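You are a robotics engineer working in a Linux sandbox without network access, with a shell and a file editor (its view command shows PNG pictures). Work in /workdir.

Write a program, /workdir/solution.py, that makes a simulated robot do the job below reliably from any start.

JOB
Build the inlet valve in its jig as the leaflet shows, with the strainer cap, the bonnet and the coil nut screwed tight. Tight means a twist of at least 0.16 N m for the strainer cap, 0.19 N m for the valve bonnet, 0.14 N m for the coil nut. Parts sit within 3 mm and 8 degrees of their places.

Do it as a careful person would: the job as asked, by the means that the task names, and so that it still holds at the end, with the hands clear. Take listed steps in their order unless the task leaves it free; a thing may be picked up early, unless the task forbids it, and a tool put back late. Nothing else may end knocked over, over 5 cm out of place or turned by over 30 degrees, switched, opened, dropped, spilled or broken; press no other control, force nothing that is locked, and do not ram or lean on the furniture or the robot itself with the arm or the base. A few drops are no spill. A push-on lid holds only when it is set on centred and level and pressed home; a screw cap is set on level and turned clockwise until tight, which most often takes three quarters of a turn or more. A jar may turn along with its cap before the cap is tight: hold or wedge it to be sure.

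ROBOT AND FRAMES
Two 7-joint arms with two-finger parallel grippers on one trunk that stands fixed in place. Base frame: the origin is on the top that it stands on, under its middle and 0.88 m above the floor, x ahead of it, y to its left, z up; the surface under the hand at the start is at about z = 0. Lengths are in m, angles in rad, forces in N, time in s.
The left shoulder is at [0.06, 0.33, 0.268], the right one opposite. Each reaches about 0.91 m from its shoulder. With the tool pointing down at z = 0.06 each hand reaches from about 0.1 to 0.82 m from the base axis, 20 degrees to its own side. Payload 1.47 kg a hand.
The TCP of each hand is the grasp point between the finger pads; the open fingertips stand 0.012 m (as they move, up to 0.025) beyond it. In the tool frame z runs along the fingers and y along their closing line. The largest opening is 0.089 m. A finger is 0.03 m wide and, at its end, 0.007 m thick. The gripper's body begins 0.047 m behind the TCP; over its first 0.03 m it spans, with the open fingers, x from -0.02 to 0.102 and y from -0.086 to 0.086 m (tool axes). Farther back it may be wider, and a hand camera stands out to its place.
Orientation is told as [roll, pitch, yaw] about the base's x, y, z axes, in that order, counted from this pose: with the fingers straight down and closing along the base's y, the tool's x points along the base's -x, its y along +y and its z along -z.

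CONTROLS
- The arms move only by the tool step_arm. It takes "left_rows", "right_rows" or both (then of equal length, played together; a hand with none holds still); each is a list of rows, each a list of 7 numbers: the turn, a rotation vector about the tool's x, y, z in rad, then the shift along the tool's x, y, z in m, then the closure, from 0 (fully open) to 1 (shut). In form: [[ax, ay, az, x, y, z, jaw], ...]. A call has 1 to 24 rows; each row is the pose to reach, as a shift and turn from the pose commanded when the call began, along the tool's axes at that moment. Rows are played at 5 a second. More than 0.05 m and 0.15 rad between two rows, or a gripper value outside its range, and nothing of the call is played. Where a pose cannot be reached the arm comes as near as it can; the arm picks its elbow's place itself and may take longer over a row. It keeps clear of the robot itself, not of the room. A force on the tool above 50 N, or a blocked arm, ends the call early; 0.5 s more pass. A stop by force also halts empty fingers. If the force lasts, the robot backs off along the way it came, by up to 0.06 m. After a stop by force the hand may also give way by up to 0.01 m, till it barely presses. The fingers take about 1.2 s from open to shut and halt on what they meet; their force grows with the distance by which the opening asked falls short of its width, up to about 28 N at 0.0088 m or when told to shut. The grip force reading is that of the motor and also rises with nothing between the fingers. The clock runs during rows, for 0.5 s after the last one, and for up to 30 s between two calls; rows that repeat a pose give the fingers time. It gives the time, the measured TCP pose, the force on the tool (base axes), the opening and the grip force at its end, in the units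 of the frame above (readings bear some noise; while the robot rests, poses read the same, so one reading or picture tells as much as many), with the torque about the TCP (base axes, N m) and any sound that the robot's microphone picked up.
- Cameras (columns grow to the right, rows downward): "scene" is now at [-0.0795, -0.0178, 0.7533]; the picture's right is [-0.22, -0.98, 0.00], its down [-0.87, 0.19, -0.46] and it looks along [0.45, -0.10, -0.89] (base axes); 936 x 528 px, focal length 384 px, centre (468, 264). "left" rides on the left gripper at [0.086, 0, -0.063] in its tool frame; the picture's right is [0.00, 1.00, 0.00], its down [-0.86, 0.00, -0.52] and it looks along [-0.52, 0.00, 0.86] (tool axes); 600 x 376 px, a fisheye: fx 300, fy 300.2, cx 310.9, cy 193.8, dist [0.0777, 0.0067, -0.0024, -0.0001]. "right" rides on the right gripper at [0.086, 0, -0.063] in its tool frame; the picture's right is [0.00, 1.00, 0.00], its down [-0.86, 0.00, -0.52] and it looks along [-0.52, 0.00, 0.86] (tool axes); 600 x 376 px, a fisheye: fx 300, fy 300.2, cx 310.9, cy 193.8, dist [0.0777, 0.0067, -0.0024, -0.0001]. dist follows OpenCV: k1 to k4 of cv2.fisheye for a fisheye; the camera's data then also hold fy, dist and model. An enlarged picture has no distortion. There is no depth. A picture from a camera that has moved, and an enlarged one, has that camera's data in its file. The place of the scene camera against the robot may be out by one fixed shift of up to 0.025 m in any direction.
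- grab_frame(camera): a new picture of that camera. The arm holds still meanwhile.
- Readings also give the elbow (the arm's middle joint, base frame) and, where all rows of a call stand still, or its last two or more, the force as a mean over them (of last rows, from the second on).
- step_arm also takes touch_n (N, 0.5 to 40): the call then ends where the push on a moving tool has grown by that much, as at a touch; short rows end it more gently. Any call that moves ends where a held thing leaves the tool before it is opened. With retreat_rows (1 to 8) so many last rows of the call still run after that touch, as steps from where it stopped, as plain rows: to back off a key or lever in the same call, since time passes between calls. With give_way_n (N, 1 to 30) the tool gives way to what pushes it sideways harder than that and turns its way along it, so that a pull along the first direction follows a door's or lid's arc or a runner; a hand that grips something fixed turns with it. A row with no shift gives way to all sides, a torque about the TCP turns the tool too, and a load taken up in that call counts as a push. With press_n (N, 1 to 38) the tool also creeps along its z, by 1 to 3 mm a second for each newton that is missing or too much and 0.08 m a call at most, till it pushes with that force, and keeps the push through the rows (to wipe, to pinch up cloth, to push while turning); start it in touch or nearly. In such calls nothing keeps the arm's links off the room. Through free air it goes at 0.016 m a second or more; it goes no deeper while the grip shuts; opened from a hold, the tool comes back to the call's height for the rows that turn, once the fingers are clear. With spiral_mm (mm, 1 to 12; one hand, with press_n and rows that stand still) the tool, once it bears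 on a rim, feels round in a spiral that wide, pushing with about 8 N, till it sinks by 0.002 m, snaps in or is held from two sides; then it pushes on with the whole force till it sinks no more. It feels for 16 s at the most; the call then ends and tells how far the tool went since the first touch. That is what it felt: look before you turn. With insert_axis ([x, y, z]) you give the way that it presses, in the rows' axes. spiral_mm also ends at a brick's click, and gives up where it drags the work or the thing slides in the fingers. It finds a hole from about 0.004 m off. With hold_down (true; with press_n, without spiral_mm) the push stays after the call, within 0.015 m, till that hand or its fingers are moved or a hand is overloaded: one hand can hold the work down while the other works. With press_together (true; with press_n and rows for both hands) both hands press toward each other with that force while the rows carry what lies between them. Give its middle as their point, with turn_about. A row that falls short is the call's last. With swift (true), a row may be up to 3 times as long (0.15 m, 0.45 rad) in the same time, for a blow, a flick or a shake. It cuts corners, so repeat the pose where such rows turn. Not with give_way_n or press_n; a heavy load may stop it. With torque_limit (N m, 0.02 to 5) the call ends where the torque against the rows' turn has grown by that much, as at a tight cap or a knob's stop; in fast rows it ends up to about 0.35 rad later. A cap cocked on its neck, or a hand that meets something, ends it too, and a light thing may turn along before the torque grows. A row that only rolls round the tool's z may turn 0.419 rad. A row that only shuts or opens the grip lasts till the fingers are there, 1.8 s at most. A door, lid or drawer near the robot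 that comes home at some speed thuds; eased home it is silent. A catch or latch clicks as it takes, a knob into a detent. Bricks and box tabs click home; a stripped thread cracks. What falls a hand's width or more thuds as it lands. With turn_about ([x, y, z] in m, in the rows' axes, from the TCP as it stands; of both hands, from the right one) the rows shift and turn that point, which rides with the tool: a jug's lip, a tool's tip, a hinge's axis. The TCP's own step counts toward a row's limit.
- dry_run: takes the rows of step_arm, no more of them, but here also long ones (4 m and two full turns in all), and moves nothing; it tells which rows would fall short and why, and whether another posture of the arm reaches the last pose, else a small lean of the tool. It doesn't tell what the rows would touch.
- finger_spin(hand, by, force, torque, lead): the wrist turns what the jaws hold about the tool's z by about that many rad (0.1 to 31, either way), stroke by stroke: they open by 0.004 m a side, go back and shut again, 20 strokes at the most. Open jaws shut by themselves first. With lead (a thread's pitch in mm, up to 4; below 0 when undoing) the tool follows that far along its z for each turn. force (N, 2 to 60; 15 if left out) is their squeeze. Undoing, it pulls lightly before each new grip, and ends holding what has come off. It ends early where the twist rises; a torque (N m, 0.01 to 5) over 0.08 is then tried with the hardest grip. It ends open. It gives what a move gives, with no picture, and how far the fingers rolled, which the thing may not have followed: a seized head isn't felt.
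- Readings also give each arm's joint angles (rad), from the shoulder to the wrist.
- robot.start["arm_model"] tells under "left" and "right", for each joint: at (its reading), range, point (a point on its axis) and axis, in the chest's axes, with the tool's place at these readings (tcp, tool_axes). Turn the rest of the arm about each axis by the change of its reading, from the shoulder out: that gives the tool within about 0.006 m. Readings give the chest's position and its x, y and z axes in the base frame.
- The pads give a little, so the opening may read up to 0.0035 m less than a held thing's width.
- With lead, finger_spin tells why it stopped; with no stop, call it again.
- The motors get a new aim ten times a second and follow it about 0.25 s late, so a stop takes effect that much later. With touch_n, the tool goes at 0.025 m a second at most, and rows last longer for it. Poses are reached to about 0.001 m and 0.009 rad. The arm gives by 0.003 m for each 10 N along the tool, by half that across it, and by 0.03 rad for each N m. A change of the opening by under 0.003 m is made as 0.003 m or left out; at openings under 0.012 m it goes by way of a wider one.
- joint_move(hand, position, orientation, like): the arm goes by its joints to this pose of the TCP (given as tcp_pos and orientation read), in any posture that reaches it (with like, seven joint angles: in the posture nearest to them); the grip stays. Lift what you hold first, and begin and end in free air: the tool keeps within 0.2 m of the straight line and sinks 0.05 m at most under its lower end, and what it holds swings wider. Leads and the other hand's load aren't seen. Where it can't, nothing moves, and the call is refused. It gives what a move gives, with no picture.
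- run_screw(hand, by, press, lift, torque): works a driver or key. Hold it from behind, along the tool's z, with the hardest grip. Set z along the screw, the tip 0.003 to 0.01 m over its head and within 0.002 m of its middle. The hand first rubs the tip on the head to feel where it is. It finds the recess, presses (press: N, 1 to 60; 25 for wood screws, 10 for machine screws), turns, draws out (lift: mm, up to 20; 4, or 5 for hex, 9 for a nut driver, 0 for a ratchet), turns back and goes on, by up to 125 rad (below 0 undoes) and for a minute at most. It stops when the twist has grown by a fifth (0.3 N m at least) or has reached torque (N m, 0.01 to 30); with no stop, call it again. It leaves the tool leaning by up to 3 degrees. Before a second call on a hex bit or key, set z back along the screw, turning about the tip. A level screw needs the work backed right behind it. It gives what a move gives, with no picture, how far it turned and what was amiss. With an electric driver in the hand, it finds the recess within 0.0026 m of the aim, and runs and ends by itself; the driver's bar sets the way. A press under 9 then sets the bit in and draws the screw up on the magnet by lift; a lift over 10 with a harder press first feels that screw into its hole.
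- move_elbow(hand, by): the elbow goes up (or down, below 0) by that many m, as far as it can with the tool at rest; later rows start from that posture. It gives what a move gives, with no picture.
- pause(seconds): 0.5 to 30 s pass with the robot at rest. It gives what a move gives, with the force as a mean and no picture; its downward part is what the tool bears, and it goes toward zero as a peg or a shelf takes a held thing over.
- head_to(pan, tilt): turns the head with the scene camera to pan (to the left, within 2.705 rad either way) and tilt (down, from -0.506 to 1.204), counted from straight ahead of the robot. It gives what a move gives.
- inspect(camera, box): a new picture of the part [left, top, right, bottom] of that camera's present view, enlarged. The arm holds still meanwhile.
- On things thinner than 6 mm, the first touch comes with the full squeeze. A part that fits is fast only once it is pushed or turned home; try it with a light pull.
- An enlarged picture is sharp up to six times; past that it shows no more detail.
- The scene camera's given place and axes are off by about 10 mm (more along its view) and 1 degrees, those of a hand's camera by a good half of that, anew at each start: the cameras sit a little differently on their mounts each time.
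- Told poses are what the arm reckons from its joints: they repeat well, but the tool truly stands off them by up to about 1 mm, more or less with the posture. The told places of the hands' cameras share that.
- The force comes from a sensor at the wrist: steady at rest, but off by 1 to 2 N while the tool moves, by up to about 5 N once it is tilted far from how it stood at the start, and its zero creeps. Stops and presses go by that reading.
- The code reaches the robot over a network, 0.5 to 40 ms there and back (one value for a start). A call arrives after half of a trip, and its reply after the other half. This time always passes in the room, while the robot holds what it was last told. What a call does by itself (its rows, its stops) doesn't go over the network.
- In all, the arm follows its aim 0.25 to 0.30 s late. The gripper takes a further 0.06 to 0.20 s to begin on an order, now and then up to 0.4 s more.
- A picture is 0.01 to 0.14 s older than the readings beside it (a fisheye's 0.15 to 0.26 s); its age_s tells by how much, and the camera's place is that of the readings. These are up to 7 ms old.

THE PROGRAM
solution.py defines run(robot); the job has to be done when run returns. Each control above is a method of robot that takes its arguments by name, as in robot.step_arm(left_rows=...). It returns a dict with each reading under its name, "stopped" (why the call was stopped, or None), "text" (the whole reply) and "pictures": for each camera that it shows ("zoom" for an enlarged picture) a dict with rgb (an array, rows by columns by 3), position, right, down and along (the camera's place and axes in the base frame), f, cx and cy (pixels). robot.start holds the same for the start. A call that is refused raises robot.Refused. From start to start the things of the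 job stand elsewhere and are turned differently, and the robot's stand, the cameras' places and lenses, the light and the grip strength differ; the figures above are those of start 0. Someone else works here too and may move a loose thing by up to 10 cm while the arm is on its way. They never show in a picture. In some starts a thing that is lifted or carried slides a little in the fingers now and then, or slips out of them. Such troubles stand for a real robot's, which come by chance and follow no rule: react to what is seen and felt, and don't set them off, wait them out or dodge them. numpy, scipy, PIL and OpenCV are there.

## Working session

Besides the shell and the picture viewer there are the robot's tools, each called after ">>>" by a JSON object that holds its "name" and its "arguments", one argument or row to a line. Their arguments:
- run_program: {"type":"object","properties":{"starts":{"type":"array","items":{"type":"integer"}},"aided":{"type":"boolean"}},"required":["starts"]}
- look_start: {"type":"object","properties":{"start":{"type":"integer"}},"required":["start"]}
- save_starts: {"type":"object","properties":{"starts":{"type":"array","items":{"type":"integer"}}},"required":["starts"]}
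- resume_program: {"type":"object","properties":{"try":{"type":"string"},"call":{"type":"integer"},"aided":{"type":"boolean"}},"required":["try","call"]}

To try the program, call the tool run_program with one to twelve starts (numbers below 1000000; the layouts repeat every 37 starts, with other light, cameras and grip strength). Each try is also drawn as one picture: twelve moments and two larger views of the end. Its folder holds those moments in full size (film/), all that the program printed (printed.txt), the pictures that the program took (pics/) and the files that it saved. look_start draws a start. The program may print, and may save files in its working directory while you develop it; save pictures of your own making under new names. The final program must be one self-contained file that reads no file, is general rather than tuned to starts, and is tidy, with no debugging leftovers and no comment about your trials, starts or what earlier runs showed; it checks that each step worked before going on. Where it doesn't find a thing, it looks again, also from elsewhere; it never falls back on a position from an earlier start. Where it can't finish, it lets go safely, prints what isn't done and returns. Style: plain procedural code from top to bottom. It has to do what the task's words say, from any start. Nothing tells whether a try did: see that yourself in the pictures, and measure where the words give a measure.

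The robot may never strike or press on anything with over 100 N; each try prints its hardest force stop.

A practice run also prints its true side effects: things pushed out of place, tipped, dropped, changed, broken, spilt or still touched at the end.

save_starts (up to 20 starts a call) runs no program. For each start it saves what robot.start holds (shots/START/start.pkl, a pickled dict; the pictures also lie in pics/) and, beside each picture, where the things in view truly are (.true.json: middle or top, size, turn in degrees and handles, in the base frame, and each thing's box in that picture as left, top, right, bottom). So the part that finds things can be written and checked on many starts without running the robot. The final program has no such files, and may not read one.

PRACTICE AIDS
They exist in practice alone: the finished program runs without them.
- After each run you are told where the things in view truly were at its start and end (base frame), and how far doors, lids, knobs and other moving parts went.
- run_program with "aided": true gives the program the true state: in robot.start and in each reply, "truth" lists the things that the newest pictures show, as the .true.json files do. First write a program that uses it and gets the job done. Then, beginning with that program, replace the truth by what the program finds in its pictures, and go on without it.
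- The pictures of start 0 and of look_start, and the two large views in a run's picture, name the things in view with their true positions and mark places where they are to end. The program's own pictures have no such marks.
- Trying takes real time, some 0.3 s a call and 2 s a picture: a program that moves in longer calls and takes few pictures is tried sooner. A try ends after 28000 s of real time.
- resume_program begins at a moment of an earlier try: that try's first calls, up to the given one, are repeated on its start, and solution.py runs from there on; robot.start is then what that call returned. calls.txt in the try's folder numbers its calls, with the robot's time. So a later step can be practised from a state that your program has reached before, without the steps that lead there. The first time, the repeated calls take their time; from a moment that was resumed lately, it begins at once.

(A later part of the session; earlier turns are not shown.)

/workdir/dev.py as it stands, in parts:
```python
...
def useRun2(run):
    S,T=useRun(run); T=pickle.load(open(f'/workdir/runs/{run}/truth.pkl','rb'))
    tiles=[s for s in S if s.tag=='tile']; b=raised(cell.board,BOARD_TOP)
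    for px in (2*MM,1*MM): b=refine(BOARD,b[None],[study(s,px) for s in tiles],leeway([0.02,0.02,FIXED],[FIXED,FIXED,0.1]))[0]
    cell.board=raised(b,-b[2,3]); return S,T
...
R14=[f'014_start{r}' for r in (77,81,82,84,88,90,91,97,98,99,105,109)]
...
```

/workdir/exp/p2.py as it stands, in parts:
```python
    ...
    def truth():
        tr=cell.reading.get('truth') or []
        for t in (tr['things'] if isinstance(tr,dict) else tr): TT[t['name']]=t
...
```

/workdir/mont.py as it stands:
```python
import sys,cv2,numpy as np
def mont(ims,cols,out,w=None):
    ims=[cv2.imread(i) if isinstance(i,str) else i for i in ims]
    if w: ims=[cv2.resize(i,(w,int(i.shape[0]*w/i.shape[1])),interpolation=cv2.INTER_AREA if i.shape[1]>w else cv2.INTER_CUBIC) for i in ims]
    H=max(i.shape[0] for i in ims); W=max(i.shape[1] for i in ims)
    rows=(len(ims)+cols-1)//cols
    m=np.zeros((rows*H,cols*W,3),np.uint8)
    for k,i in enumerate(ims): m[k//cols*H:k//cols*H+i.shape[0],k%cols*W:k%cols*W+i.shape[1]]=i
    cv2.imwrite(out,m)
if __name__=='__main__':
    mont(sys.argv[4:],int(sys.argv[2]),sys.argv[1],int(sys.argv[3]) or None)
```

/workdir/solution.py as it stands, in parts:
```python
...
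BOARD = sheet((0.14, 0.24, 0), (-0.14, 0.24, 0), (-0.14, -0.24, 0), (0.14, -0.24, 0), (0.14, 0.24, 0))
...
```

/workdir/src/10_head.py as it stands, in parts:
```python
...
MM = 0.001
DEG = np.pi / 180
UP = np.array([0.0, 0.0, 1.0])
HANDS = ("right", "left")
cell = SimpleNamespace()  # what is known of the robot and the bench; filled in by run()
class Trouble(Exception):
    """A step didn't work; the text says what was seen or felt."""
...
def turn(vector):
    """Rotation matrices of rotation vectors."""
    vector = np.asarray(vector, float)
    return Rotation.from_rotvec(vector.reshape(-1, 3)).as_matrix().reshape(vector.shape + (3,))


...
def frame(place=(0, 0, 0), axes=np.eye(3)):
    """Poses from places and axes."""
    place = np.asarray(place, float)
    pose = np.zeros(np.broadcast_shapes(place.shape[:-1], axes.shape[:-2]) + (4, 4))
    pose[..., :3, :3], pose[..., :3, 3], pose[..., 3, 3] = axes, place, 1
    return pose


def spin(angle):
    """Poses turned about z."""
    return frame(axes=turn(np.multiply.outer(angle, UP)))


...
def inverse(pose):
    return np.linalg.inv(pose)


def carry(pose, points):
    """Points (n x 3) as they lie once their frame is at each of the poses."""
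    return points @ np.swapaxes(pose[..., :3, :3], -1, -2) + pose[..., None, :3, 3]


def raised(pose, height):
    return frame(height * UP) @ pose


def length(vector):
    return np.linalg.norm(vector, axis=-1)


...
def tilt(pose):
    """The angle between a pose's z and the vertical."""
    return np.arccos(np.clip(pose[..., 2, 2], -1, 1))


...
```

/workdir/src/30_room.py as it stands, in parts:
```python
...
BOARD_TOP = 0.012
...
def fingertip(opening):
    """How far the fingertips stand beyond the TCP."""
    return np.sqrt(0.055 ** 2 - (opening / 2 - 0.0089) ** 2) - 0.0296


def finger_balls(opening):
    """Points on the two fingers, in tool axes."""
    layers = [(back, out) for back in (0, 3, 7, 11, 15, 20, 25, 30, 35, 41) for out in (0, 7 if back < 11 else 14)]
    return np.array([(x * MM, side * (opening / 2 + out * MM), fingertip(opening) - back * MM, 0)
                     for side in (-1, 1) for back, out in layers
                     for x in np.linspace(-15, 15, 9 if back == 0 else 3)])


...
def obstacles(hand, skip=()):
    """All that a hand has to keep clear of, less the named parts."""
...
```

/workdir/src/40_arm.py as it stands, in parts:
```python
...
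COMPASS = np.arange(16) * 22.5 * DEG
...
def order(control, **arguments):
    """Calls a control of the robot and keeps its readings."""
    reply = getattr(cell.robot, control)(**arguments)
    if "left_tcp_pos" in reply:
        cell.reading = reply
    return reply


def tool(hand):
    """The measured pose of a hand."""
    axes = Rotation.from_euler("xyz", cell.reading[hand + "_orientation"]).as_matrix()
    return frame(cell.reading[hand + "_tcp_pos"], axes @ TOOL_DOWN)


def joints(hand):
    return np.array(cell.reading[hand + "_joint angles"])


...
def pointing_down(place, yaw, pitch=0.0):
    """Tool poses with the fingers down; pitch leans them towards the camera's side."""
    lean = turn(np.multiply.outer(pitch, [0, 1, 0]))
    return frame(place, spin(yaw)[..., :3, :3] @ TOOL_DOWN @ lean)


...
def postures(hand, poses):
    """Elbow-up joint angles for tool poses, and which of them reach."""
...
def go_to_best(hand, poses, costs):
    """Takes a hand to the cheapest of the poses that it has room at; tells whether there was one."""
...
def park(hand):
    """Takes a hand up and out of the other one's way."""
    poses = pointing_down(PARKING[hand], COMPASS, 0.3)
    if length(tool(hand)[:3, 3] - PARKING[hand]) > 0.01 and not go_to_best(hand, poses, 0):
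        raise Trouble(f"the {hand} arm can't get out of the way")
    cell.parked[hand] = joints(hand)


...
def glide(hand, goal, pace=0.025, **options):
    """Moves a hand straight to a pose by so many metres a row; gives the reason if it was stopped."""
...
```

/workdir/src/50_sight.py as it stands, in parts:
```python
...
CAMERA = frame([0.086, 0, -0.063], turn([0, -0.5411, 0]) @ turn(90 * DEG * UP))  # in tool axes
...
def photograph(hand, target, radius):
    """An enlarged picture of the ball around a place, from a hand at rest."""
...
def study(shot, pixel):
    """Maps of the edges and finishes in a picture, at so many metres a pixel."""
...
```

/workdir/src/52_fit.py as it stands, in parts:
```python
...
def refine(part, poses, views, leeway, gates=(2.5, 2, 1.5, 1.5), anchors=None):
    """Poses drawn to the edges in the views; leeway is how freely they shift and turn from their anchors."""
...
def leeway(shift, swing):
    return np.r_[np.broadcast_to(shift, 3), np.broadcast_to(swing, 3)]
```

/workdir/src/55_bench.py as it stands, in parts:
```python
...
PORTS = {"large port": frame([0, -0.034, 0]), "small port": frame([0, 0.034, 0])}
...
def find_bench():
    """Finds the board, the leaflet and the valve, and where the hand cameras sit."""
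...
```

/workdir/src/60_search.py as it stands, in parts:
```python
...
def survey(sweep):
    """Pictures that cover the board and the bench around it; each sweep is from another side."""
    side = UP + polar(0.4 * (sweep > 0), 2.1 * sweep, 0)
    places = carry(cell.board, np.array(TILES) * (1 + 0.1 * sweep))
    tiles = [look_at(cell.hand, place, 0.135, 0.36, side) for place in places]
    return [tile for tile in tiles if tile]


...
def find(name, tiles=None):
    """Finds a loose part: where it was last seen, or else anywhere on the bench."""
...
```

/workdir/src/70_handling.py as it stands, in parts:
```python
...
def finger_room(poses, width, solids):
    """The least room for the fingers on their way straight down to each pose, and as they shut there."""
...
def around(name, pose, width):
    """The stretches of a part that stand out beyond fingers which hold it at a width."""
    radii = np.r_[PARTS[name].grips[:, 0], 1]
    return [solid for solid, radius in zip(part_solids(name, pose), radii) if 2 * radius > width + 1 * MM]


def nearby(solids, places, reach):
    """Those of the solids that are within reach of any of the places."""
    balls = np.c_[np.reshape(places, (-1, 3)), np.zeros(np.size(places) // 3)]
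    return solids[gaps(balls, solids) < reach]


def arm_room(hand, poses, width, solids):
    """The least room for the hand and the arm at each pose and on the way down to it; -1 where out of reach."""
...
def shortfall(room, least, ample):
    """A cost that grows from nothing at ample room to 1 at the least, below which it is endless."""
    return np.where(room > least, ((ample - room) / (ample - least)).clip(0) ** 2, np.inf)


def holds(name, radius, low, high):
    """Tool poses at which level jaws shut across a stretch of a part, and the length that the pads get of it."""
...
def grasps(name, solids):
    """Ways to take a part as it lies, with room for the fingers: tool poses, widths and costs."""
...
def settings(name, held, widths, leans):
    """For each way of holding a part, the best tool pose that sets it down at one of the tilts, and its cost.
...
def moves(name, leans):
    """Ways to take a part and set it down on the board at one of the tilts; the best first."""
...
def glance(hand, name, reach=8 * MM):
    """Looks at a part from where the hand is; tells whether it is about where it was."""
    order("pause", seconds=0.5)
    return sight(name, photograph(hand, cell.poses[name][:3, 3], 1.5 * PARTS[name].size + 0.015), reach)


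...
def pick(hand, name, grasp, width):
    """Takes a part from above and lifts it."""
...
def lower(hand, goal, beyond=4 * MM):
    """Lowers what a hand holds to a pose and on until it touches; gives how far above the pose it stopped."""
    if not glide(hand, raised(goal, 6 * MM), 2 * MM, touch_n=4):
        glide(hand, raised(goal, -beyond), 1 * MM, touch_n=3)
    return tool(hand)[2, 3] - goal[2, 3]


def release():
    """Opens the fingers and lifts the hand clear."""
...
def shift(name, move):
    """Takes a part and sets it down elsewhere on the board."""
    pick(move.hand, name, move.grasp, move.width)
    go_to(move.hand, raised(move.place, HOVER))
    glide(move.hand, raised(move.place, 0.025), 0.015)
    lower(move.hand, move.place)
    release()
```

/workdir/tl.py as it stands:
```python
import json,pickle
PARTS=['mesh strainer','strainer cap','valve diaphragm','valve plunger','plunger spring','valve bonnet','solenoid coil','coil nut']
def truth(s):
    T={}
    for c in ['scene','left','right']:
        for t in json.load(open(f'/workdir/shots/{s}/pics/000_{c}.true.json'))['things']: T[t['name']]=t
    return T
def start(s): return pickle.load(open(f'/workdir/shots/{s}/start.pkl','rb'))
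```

```bash
cd /workdir; cat > src/80_assembly.py <<'E'


# ---------------------------------------------------------------- building the valve

# In the leaflet's order: what each part goes onto, the height of its foot over the foot of that and the
# height of the fingertips over its own foot (mm), and the twist (N m) that it has to be screwed to.
STEPS = {
    "mesh strainer": ("small port", 10, 27.5, 0),
    "strainer cap": ("small port", 28, 8, 0.16),
    "valve diaphragm": ("large port", 23, 13.5, 0),
    "valve plunger": ("valve diaphragm", 4, 20, 0),
    "plunger spring": ("valve plunger", 34, 4, 0),
    "valve bonnet": ("large port", 28, 9, 0.19),
    "solenoid coil": ("valve bonnet", 22, 16, 0),
    "coil nut": ("valve bonnet", 58, 4, 0.14),
}
EITHER_WAY_UP = ("mesh strainer", "plunger spring")


def seat(name):
    """The pose in which a part belongs; the coil's terminals point away from the robot."""
    base, height = STEPS[name][:2]
    middle = cell.poses[base][:3, 3] + (height * MM - PARTS[base].half + PARTS[name].half) * UP
    return frame(middle, cell.poses["large port"][:3, :3])


def top_grasps(name):
    """Ways to take an upright part from straight above that also suit its seat; the best first."""
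    part, pose = PARTS[name], cell.poses[name]
    tips = STEPS[name][2] * MM - part.half
    width = 2 * max(radius for radius, _, high in part.grips if high > tips)
    tools = pointing_down(pose[:3, 3] + (tips + fingertip(width)) * UP, np.arange(32) * 11.25 * DEG)
    found = []
    for hand in HANDS:
        solids = obstacles(hand, [name])
        costs = shortfall(finger_room(tools, width, list(solids) + around(name, pose, width)), 1.3 * MM, 3.5 * MM)
        costs = costs + shortfall(arm_room(hand, tools, width, solids), 3 * MM, 30 * MM) + 0.2 * (hand != cell.hand)
        if part.marks:
            costs = costs + shortfall(arm_room(hand, seat(name) @ inverse(pose) @ tools, width, solids), 3 * MM, 15 * MM)
        costs = costs + 0.03 * length(postures(hand, tools)[0] - joints(hand))
        found += [SimpleNamespace(hand=hand, grasp=grasp, width=width, cost=cost)
                  for grasp, cost in zip(tools, costs) if cost < np.inf]
    return sorted(found, key=lambda move: move.cost)


def make_ready(name):
    """Stands a part upright where a hand can take it from above, if need be by way of its side; gives that grasp."""
    for _ in range(4):
        if name in EITHER_WAY_UP and tilt(cell.poses[name]) > 90 * DEG:
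            cell.poses[name] = cell.poses[name] @ frame(axes=turn([np.pi, 0, 0]))
        ready = top_grasps(name) if tilt(cell.poses[name]) < 4 * DEG else []
        if ready:
            return ready[0]
        direct = moves(name, [0, np.pi] if name in EITHER_WAY_UP else [0])
        if not direct:
            break
        shift(name, direct[0])
        find(name)
    raise Trouble(f"there is no way to stand the {name} up")


def insert(name):
    """Brings the part in the hand over its seat, looks at the seat and lowers the part into it."""
    hand, part = cell.held.hand, PARTS[name]
    top = max(pose[2, 3] + PARTS[other].half for other, pose in cell.poses.items() if other in cell.fitted)
    lift = max(top + 0.03 - seat(name)[2, 3] + part.half, 0.04)
    turns = spin(np.zeros(1) if part.marks else COMPASS)
    if not go_to_best(hand, raised(seat(name) @ turns @ inverse(cell.held.pose), lift) @ frame([-0.04, 0, 0]), 0):
        raise Trouble(f"the {hand} arm finds no clear way to the valve")
    if not glance(hand, STEPS[name][0]):
        raise Trouble(f"the {STEPS[name][0]} isn't in sight")
    photograph(hand, (tool(hand) @ cell.held.pose)[:3, 3], 0.035)
    goal = frame(seat(name)[:3, 3], cell.aim[hand][:3, :3]) @ frame(-cell.held.pose[:3, 3])
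    glide(hand, raised(goal, lift))
    glide(hand, raised(goal, lift - 0.02), 0.01)
    return lower(hand, goal)


def tighten(name):
    hand = cell.held.hand
    reply = order("finger_spin", hand=hand, by=12, force=25, torque=1.5 * STEPS[name][3], lead=1.5)
    cell.aim[hand] = tool(hand)


def fit(name):
    """Does one step of the leaflet."""
    find(name)
    move = make_ready(name)
    pick(move.hand, name, move.grasp, move.width)
    insert(name)
    if STEPS[name][3]:
        tighten(name)
    release()
    cell.fitted.append(name)


def find_parts():
    """Looks over the bench and measures how each loose part lies."""
    tiles, board = survey(0), raised(cell.board, BOARD_TOP)[None]
    for pixel in (2 * MM, 1 * MM):
        board = refine(BOARD, board, [study(tile, pixel) for tile in tiles], leeway([0.02, 0.02, FIXED], [FIXED, FIXED, 0.1]))
    cell.board = raised(board[0], -board[0, 2, 3])
    for name in PLAINEST_FIRST:
        find(name, tiles)


def begin(robot):
    cell.robot, cell.reading, cell.hand, cell.held = robot, robot.start, "left", None
    cell.board, cell.leaflet, cell.poses, cell.fitted = None, None, {}, list(PORTS)
    cell.aim = {hand: tool(hand) for hand in HANDS}
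    cell.parked = {hand: joints(hand) for hand in HANDS}
    cell.closure = dict.fromkeys(HANDS, 0.0)
    cell.mount = dict.fromkeys(HANDS, CAMERA)
    cell.wood = dict.fromkeys(HANDS, np.array([0.16, -0.32, 4.9]))


def run(robot):
    begin(robot)
    find_bench()
    find_parts()
    for name in STEPS:
        fit(name)
    for hand in HANDS:
        park(hand)
E
cat > t11.py <<'E'
from dev import *
from multiprocessing import Pool
cv2.setNumThreads(1)
FITS=pickle.load(open('fits.pkl','rb'))
def pitch_of(T): return np.arctan2(T[2,0],-T[2,2])/DEG
def load(run):
    useRun2(run); cell.fitted=list(PORTS)
    for r in FITS:
        if r[0]==run and r[3]>0.65: cell.poses[r[1]]=r[2]
def job(run):
    load(run); out=[]
    for name in STEPS:
        if name not in cell.poses: continue
        t=time.time(); P=cell.poses[name]
        if name in EITHER_WAY_UP and tilt(P)>90*DEG: P=cell.poses[name]=P@frame(axes=turn([np.pi,0,0]))
        ready=top_grasps(name) if tilt(P)<4*DEG else []
        if ready:
            if ready[0].cost>0.6: out.append(f"{run} {name} top {ready[0].hand} cost {ready[0].cost:.2f} {time.time()-t:.1f}s")
        else:
            m=moves(name,[0,np.pi] if name in EITHER_WAY_UP else [0])
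            s=f"{run} L{int(run[9:])%37} {name} at {P[:3,3]} tilt {tilt(P)/DEG:.0f} az {np.arctan2(P[1,2],P[0,2])/DEG:.0f}: "
            if m:
                m=m[0]; H=inverse(m.grasp)@P
                s+=f"{m.hand} w{m.width*1e3:.0f} pick {pitch_of(m.grasp):.0f} place {pitch_of(m.place):.0f} rest {tilt(m.place@H)/DEG:.0f} cost {m.cost:.2f}"
            else: s+='NONE'
            out.append(s+f" {time.time()-t:.1f}s")
        cell.poses[name]=seat(name) if STEPS[name][0] in cell.poses else P; cell.fitted.append(name)
    return out
if __name__=='__main__':
    for o in Pool(2).map(job,R14): print('\n'.join(o))
E
time OMP_NUM_THREADS=1 python3 t11.py
```

```text
014_start77 valve diaphragm top left cost 0.68 0.1s
014_start77 L3 valve bonnet at [ 0.4023 -0.1875  0.0291] tilt 113 az -20: NONE 1.9s
014_start77 L3 coil nut at [ 0.1491 -0.1134  0.0106] tilt 32 az -179: right w28 pick -35 place -3 rest 0 cost 0.82 2.6s
014_start81 L7 mesh strainer at [0.41   0.1477 0.0076] tilt 90 az -122: NONE 0.1s
014_start81 L7 valve bonnet at [ 0.4055 -0.3301  0.0291] tilt 113 az -175: NONE 2.0s
014_start81 L7 coil nut at [ 0.1792 -0.2622  0.019 ] tilt 0 az -90: right w28 pick -30 place -30 rest 0 cost 1.01 3.3s
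014_start82 L8 valve diaphragm at [ 0.2191 -0.2621  0.022 ] tilt 0 az -90: right w18 pick -15 place -15 rest 0 cost 0.65 4.5s
014_start82 L8 valve bonnet at [ 0.1658 -0.0803  0.0291] tilt 113 az -93: left w18 pick -15 place 84 rest 14 cost 2.80 3.6s
014_start82 L8 solenoid coil at [ 0.4592 -0.1877  0.0243] tilt 22 az -0: right w42 pick 10 place -12 rest 0 cost 0.31 3.5s
014_start82 L8 coil nut at [ 0.4203 -0.3447  0.019 ] tilt 0 az -90: left w28 pick 15 place 15 rest 0 cost 0.85 3.6s
014_start84 valve plunger top left cost 1.13 0.1s
014_start84 L10 valve bonnet at [ 0.3784 -0.2663  0.0291] tilt 113 az -133: right w18 pick -15 place 84 rest 14 cost 2.41 3.1s
014_start84 L10 solenoid coil at [ 0.1436 -0.1171  0.0247] tilt 25 az 180: right w42 pick 10 place 35 rest 0 cost 0.69 3.3s
014_start88 L14 valve diaphragm at [0.1483 0.099  0.0166] tilt 32 az 180: left w18 pick -15 place 17 rest 0 cost 0.84 2.4s
014_start88 L14 valve bonnet at [0.3046 0.0832 0.0291] tilt 113 az 169: right w18 pick -25 place 81 rest 7 cost 2.02 3.3s
014_start88 L14 solenoid coil at [ 0.1701 -0.2292  0.0301] tilt 0 az 93: right w42 pick -30 place -30 rest 0 cost 0.55 5.7s
014_start90 L16 plunger spring at [ 0.2814 -0.4198  0.008 ] tilt 0 az -90: right w12 pick -15 place -15 rest 0 cost 0.73 2.8s
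014_start90 L16 valve bonnet at [ 0.4793 -0.1588  0.0171] tilt 113 az 117: right w18 pick 60 place -46 rest 7 cost 1.67 2.4s
014_start90 L16 solenoid coil at [ 0.224  -0.4538  0.021 ] tilt 90 az -101: NONE 0.9s
014_start91 L17 strainer cap at [ 0.1313 -0.1359  0.0158] tilt 90 az 179: right w32 pick 45 place -34 rest 11 cost 1.32 1.5s
014_start91 valve plunger top left cost 1.01 0.1s
014_start91 L17 valve bonnet at [ 0.4117 -0.1637  0.0291] tilt 113 az 27: right w18 pick -25 place 81 rest 7 cost 2.02 3.3s
014_start91 L17 solenoid coil at [ 0.3858 -0.3081  0.0301] tilt 0 az 90: right w42 pick 15 place 15 rest 0 cost 0.32 5.9s
014_start91 L17 coil nut at [ 0.3042 -0.3589  0.019 ] tilt 0 az -90: left w28 pick -15 place -15 rest 0 cost 0.97 3.6s
014_start97 L23 mesh strainer at [0.4162 0.1412 0.0076] tilt 90 az 90: NONE 0.1s
014_start97 L23 strainer cap at [ 0.1327 -0.0979  0.0158] tilt 90 az -174: right w32 pick -25 place 65 rest 0 cost 1.21 1.0s
014_start97 L23 plunger spring at [ 0.2186 -0.3691  0.0059] tilt 90 az -78: NONE 0.1s
014_start97 L23 valve bonnet at [0.4024 0.0245 0.0291] tilt 113 az -56: right w18 pick -40 place 73 rest 0 cost 1.00 3.1s
014_start98 L24 strainer cap at [0.1796 0.1333 0.018 ] tilt 29 az 90: right w32 pick -15 place -34 rest 11 cost 0.84 2.3s
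014_start98 L24 valve bonnet at [ 0.3336 -0.3298  0.0291] tilt 113 az 100: right w18 pick -25 place 81 rest 7 cost 1.51 3.2s
014_start99 L25 valve plunger at [0.2116 0.1418 0.0065] tilt 90 az 89: NONE 0.1s
014_start99 L25 valve bonnet at [ 0.1882 -0.3353  0.0291] tilt 113 az 4: right w18 pick -20 place 86 rest 7 cost 3.17 2.0s
014_start105 L31 plunger spring at [ 0.2498 -0.3722  0.0059] tilt 90 az 89: NONE 0.1s
014_start105 L31 valve bonnet at [ 0.1958 -0.0463  0.0291] tilt 113 az 40: right w50 pick -30 place 69 rest 14 cost 2.79 4.0s
014_start109 L35 valve diaphragm at [ 0.4233 -0.3301  0.022 ] tilt 0 az -90: left w18 pick -15 place -15 rest 0 cost 0.72 4.3s
014_start109 L35 valve plunger at [ 0.1958 -0.3033  0.033 ] tilt 0 az -90: right w13 pick -30 place -30 rest 0 cost 0.60 4.7s
014_start109 L35 plunger spring at [ 0.3123 -0.3877  0.0059] tilt 90 az 92: NONE 0.0s
014_start109 L35 valve bonnet at [ 0.4345 -0.1664  0.0229] tilt 96 az 167: right w18 pick -20 place 76 rest 0 cost 1.05 2.8s
014_start109 L35 coil nut at [ 0.2157 -0.3426  0.019 ] tilt 0 az -90: right w28 pick -30 place -30 rest 0 cost 1.05 3.7s
real	1m3.151s
user	1m37.091s
sys	0m8.870s
```

```bash
cd /workdir; cat > t12.py <<'E'
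from t11 import *
load('014_start81'); name='mesh strainer'
pose=cell.poses[name]; solids=obstacles('right',[name])
for radius,low,high in PARTS[name].grips:
    tools,overlap=holds(name,radius,low,high); print(len(tools))
    kept=carry(tools,finger_balls(2*radius)[[0,8],:3])[...,2].min(-1)>1.5*MM; print(kept.sum())
    near=nearby(solids,pose[:3,3],0.09); print(len(near))
    print(np.sort(finger_room(tools[kept],2*radius,near))[-5:])
print(pose)
E
python3 t12.py
```

```text
11064
834
3
[-0.0016 -0.0013 -0.0013 -0.0009 -0.0006]
[[ 0.7248 -0.4463  0.525   0.41  ]
 [-0.447   0.2752  0.8511  0.1477]
 [-0.5243 -0.8515 -0.      0.0076]
 [ 0.      0.      0.      1.    ]]
```

```bash
cd /workdir; cat > t12.py <<'E'
from t11 import *
load('014_start97'); name='mesh strainer'
pose=cell.poses[name]; solids=obstacles('right',[name])
for radius,low,high in PARTS[name].grips:
    tools,overlap=holds(name,radius,low,high); print(len(tools))
    kept=carry(tools,finger_balls(2*radius)[[0,8],:3])[...,2].min(-1)>1.5*MM; print(kept.sum())
    near=nearby(solids,pose[:3,3],0.09); print(near)
    for i in range(len(near)): print(np.sort(finger_room(tools[kept],2*radius,near[i:i+1]))[-5:])
    r=finger_room(tools[kept],2*radius,near); b=r.argmax(); print(r[b],tools[kept][b])
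print(pose)
E
python3 t12.py
```

```text
11088
838
[[ 1.     -0.0025  0.     -0.3008  0.0025  1.      0.      0.1201 -0.     -0.      1.      0.019   0.14    0.24    0.031   0.    ]
 [ 1.     -0.0025  0.     -0.3008  0.0025  1.      0.      0.1201 -0.     -0.      1.      0.025   1.      1.5     0.025   0.    ]
 [ 1.     -0.0025  0.     -0.3248  0.0025  1.      0.     -0.3414 -0.     -0.      1.     -0.08    0.136   0.1785  0.03    0.    ]
 [ 0.9313  0.1252 -0.342  -0.5093 -0.1333  0.9911  0.      0.1365  0.339   0.0456  0.9397 -0.3213  0.025   0.22    0.145   0.    ]
 [ 1.     -0.      0.     -0.4477  0.      1.      0.     -0.066  -0.     -0.      1.     -0.017   0.0065  0.0065  0.017   1.    ]
 [ 1.     -0.      0.     -0.4477  0.      1.      0.     -0.066  -0.     -0.      1.     -0.038   0.0035  0.0035  0.004   1.    ]
 [ 0.6433  0.6463 -0.4103 -0.2628  0.5652 -0.0395  0.824  -0.2505  0.5164 -0.762  -0.3907 -0.1533  0.025   0.025   0.011   1.    ]]
[0.0331 0.0333 0.0333 0.0353 0.0353]
[0.0058 0.006  0.006  0.006  0.006 ]
[0.0316 0.0316 0.0317 0.0336 0.0336]
[0.0624 0.0625 0.0625 0.0625 0.0625]
[0.0797 0.0797 0.0802 0.0817 0.0817]
[0.0827 0.0827 0.0832 0.0847 0.0847]
[0.0845 0.0847 0.0847 0.0867 0.0867]
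0.0055993180721998215 [[ 0.0058  1.      0.      0.4162]
 [ 1.     -0.0058  0.      0.1402]
 [ 0.      0.     -1.      0.031 ]
 [ 0.      0.      0.      1.    ]]
[[ 0.9919 -0.127  -0.0058  0.4162]
 [-0.0057  0.0007 -1.      0.1412]
 [ 0.127   0.9919 -0.      0.0076]
 [ 0.      0.      0.      1.    ]]
```

```bash
cd /workdir; cat > t12.py <<'E'
from t11 import *
load('014_start97'); name='mesh strainer'
tools, widths, costs = grasps(name, obstacles(cell.hand, [name])); print(len(tools))
held = inverse(tools) @ cell.poses[name]
setting, sc = settings(name, held, widths, [0,np.pi])
p=np.array([pitch_of(t) for t in tools]).round()
for a in np.unique(p):
    k=p==a; print(a,k.sum(),costs[k].min().round(2),(costs+sc)[k].min().round(2),[arm_room(h,tools[k],widths[0],obstacles(h,[name])).max().round(4) for h in HANDS])
E
python3 t12.py
```

```text
135
-45.0 4 1.21 1.68 [np.float64(-0.0261), np.float64(-0.0261)]
-40.0 3 1.1 1.38 [np.float64(-0.028), np.float64(-0.028)]
-35.0 6 1.14 1.43 [np.float64(-0.0169), np.float64(-0.0169)]
-30.0 4 0.91 1.3 [np.float64(-0.0095), np.float64(-0.0095)]
-25.0 6 0.91 1.39 [np.float64(-0.0068), np.float64(-0.0068)]
-20.0 7 0.58 2.55 [np.float64(-0.0061), np.float64(-0.0061)]
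-15.0 5 0.47 inf [np.float64(-0.0018), np.float64(-0.0018)]
-10.0 7 0.31 inf [np.float64(0.0055), np.float64(0.0055)]
-5.0 11 0.26 inf [np.float64(0.0008), np.float64(0.0008)]
0.0 14 0.23 inf [np.float64(-0.0082), np.float64(-0.0082)]
5.0 10 0.26 inf [np.float64(-0.0169), np.float64(-0.0169)]
10.0 6 0.29 inf [np.float64(-0.0162), np.float64(-0.0162)]
15.0 5 0.54 inf [np.float64(-0.0095), np.float64(-0.0095)]
20.0 4 0.61 inf [np.float64(-0.0032), np.float64(-0.0032)]
25.0 6 0.78 inf [np.float64(0.0023), np.float64(0.0023)]
30.0 7 0.87 inf [np.float64(0.0062), np.float64(0.0062)]
35.0 4 1.04 inf [np.float64(0.0079), np.float64(0.0079)]
40.0 7 1.15 inf [np.float64(0.0024), np.float64(0.0024)]
45.0 2 1.09 inf [np.float64(-0.0061), np.float64(-0.0061)]
50.0 5 1.12 2.03 [np.float64(-0.0099), np.float64(-0.0099)]
55.0 4 1.23 1.42 [np.float64(-0.0177), np.float64(-0.0177)]
60.0 2 1.13 1.37 [np.float64(-0.0273), np.float64(-0.0273)]
65.0 4 1.14 1.45 [np.float64(-0.0328), np.float64(-0.0328)]
70.0 2 1.45 2.56 [np.float64(-0.0381), np.float64(-0.0381)]
```

```bash
cd /workdir; cat > t12.py <<'E'
from t11 import *
for r in FITS:
    P=r[2]
    if tilt(P)>0.1 and tilt(P)<3:
        T=pickle.load(open(f'/workdir/runs/{r[0]}/truth.pkl','rb'))[r[1]]
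        az=np.arctan2(P[1,2],P[0,2])/DEG
        print(r[0][9:],r[1],round(tilt(P)/DEG),T['tilt'],round(az),T['yaw'],round((az-T['yaw']+180)%360-180),T['size'])
E
python3 t12.py; python3 -c "
import json,glob
f=sorted(glob.glob('/workdir/shots/2/pics/*.true.json')); print(f); d=json.load(open(f[0])); print(json.dumps(d)[:900])"
```

```text
77 valve bonnet 113 113 -20 -20.0 0 [0.05, 0.05, 0.071]
77 coil nut 32 32 -179 77.0 104 [0.028, 0.028, 0.014]
81 mesh strainer 90 90 58 -32.0 90 [0.015, 0.015, 0.036]
81 valve bonnet 113 113 -175 -176.0 1 [0.05, 0.05, 0.071]
82 valve bonnet 113 113 -93 -94.0 1 [0.05, 0.05, 0.071]
82 solenoid coil 22 22 0 74.0 -74 [0.042, 0.05, 0.036]
84 valve bonnet 113 113 -133 -133.0 0 [0.05, 0.05, 0.071]
84 solenoid coil 25 25 180 -41.0 -139 [0.042, 0.05, 0.036]
88 valve diaphragm 32 32 180 -124.0 -56 [0.032, 0.032, 0.02]
88 valve bonnet 113 113 169 169.0 0 [0.05, 0.05, 0.071]
90 valve bonnet 113 113 117 -91.0 -152 [0.05, 0.05, 0.071]
90 solenoid coil 90 90 -101 170.0 89 [0.042, 0.05, 0.036]
91 strainer cap 90 88 179 -89.0 -92 [0.032, 0.032, 0.024]
91 valve bonnet 113 113 27 27.0 0 [0.05, 0.05, 0.071]
97 mesh strainer 90 90 -90 0.0 -90 [0.015, 0.015, 0.036]
97 strainer cap 90 90 -174 -83.0 -91 [0.032, 0.032, 0.024]
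97 plunger spring 90 90 -78 -167.0 89 [0.012, 0.012, 0.016]
97 valve bonnet 113 113 -56 -56.0 0 [0.05, 0.05, 0.071]
98 strainer cap 29 29 90 -132.0 -138 [0.032, 0.032, 0.024]
98 valve bonnet 113 113 100 101.0 -1 [0.05, 0.05, 0.071]
99 valve plunger 90 90 89 -1.0 90 [0.013, 0.013, 0.042]
99 valve bonnet 113 113 4 4.0 0 [0.05, 0.05, 0.071]
105 plunger spring 90 90 89 -180.0 -91 [0.012, 0.012, 0.016]
105 valve bonnet 113 113 40 58.0 -18 [0.05, 0.05, 0.071]
109 plunger spring 90 90 92 -179.0 -89 [0.012, 0.012, 0.016]
109 valve bonnet 96 96 167 166.0 1 [0.05, 0.05, 0.071]
['/workdir/shots/2/pics/000_left.true.json', '/workdir/shots/2/pics/000_right.true.json', '/workdir/shots/2/pics/000_scene.true.json']
{"time_s": 0.0, "things": [{"name": "mesh strainer", "centre": [0.352, 0.091, 0.03], "size": [0.015, 0.015, 0.036], "yaw": 136.0, "tilt": 0, "foot_top_z": [0.012, 0.048], "box": [384, -2, 407, 15]}, {"name": "valve diaphragm", "centre": [0.354, -0.151, 0.022], "size": [0.032, 0.032, 0.02], "yaw": -43.0, "tilt": 0, "foot_top_z": [0.012, 0.032], "box": [172, -1, 202, 30]}, {"name": "valve plunger", "centre": [0.204, -0.039, 0.033], "size": [0.013, 0.013, 0.042], "yaw": 57.0, "tilt": 0, "foot_top_z": [0.012, 0.054], "box": [265, -141, 284, -115]}, {"name": "plunger spring", "centre": [0.285, -0.266, 0.02], "size": [0.012, 0.012, 0.016], "yaw": 63.0, "tilt": 0, "foot_top_z": [0.012, 0.028], "box": [88, -34, 108, -16]}, {"name": "solenoid coil", "centre": [0.384, -0.359, 0.03], "size": [0.042, 0.05, 0.036], "yaw": -142.0, "tilt": 0, "foot_top_z": [0.012, 0.049], "box": [31, 39, 78, 85]}, {"na
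```

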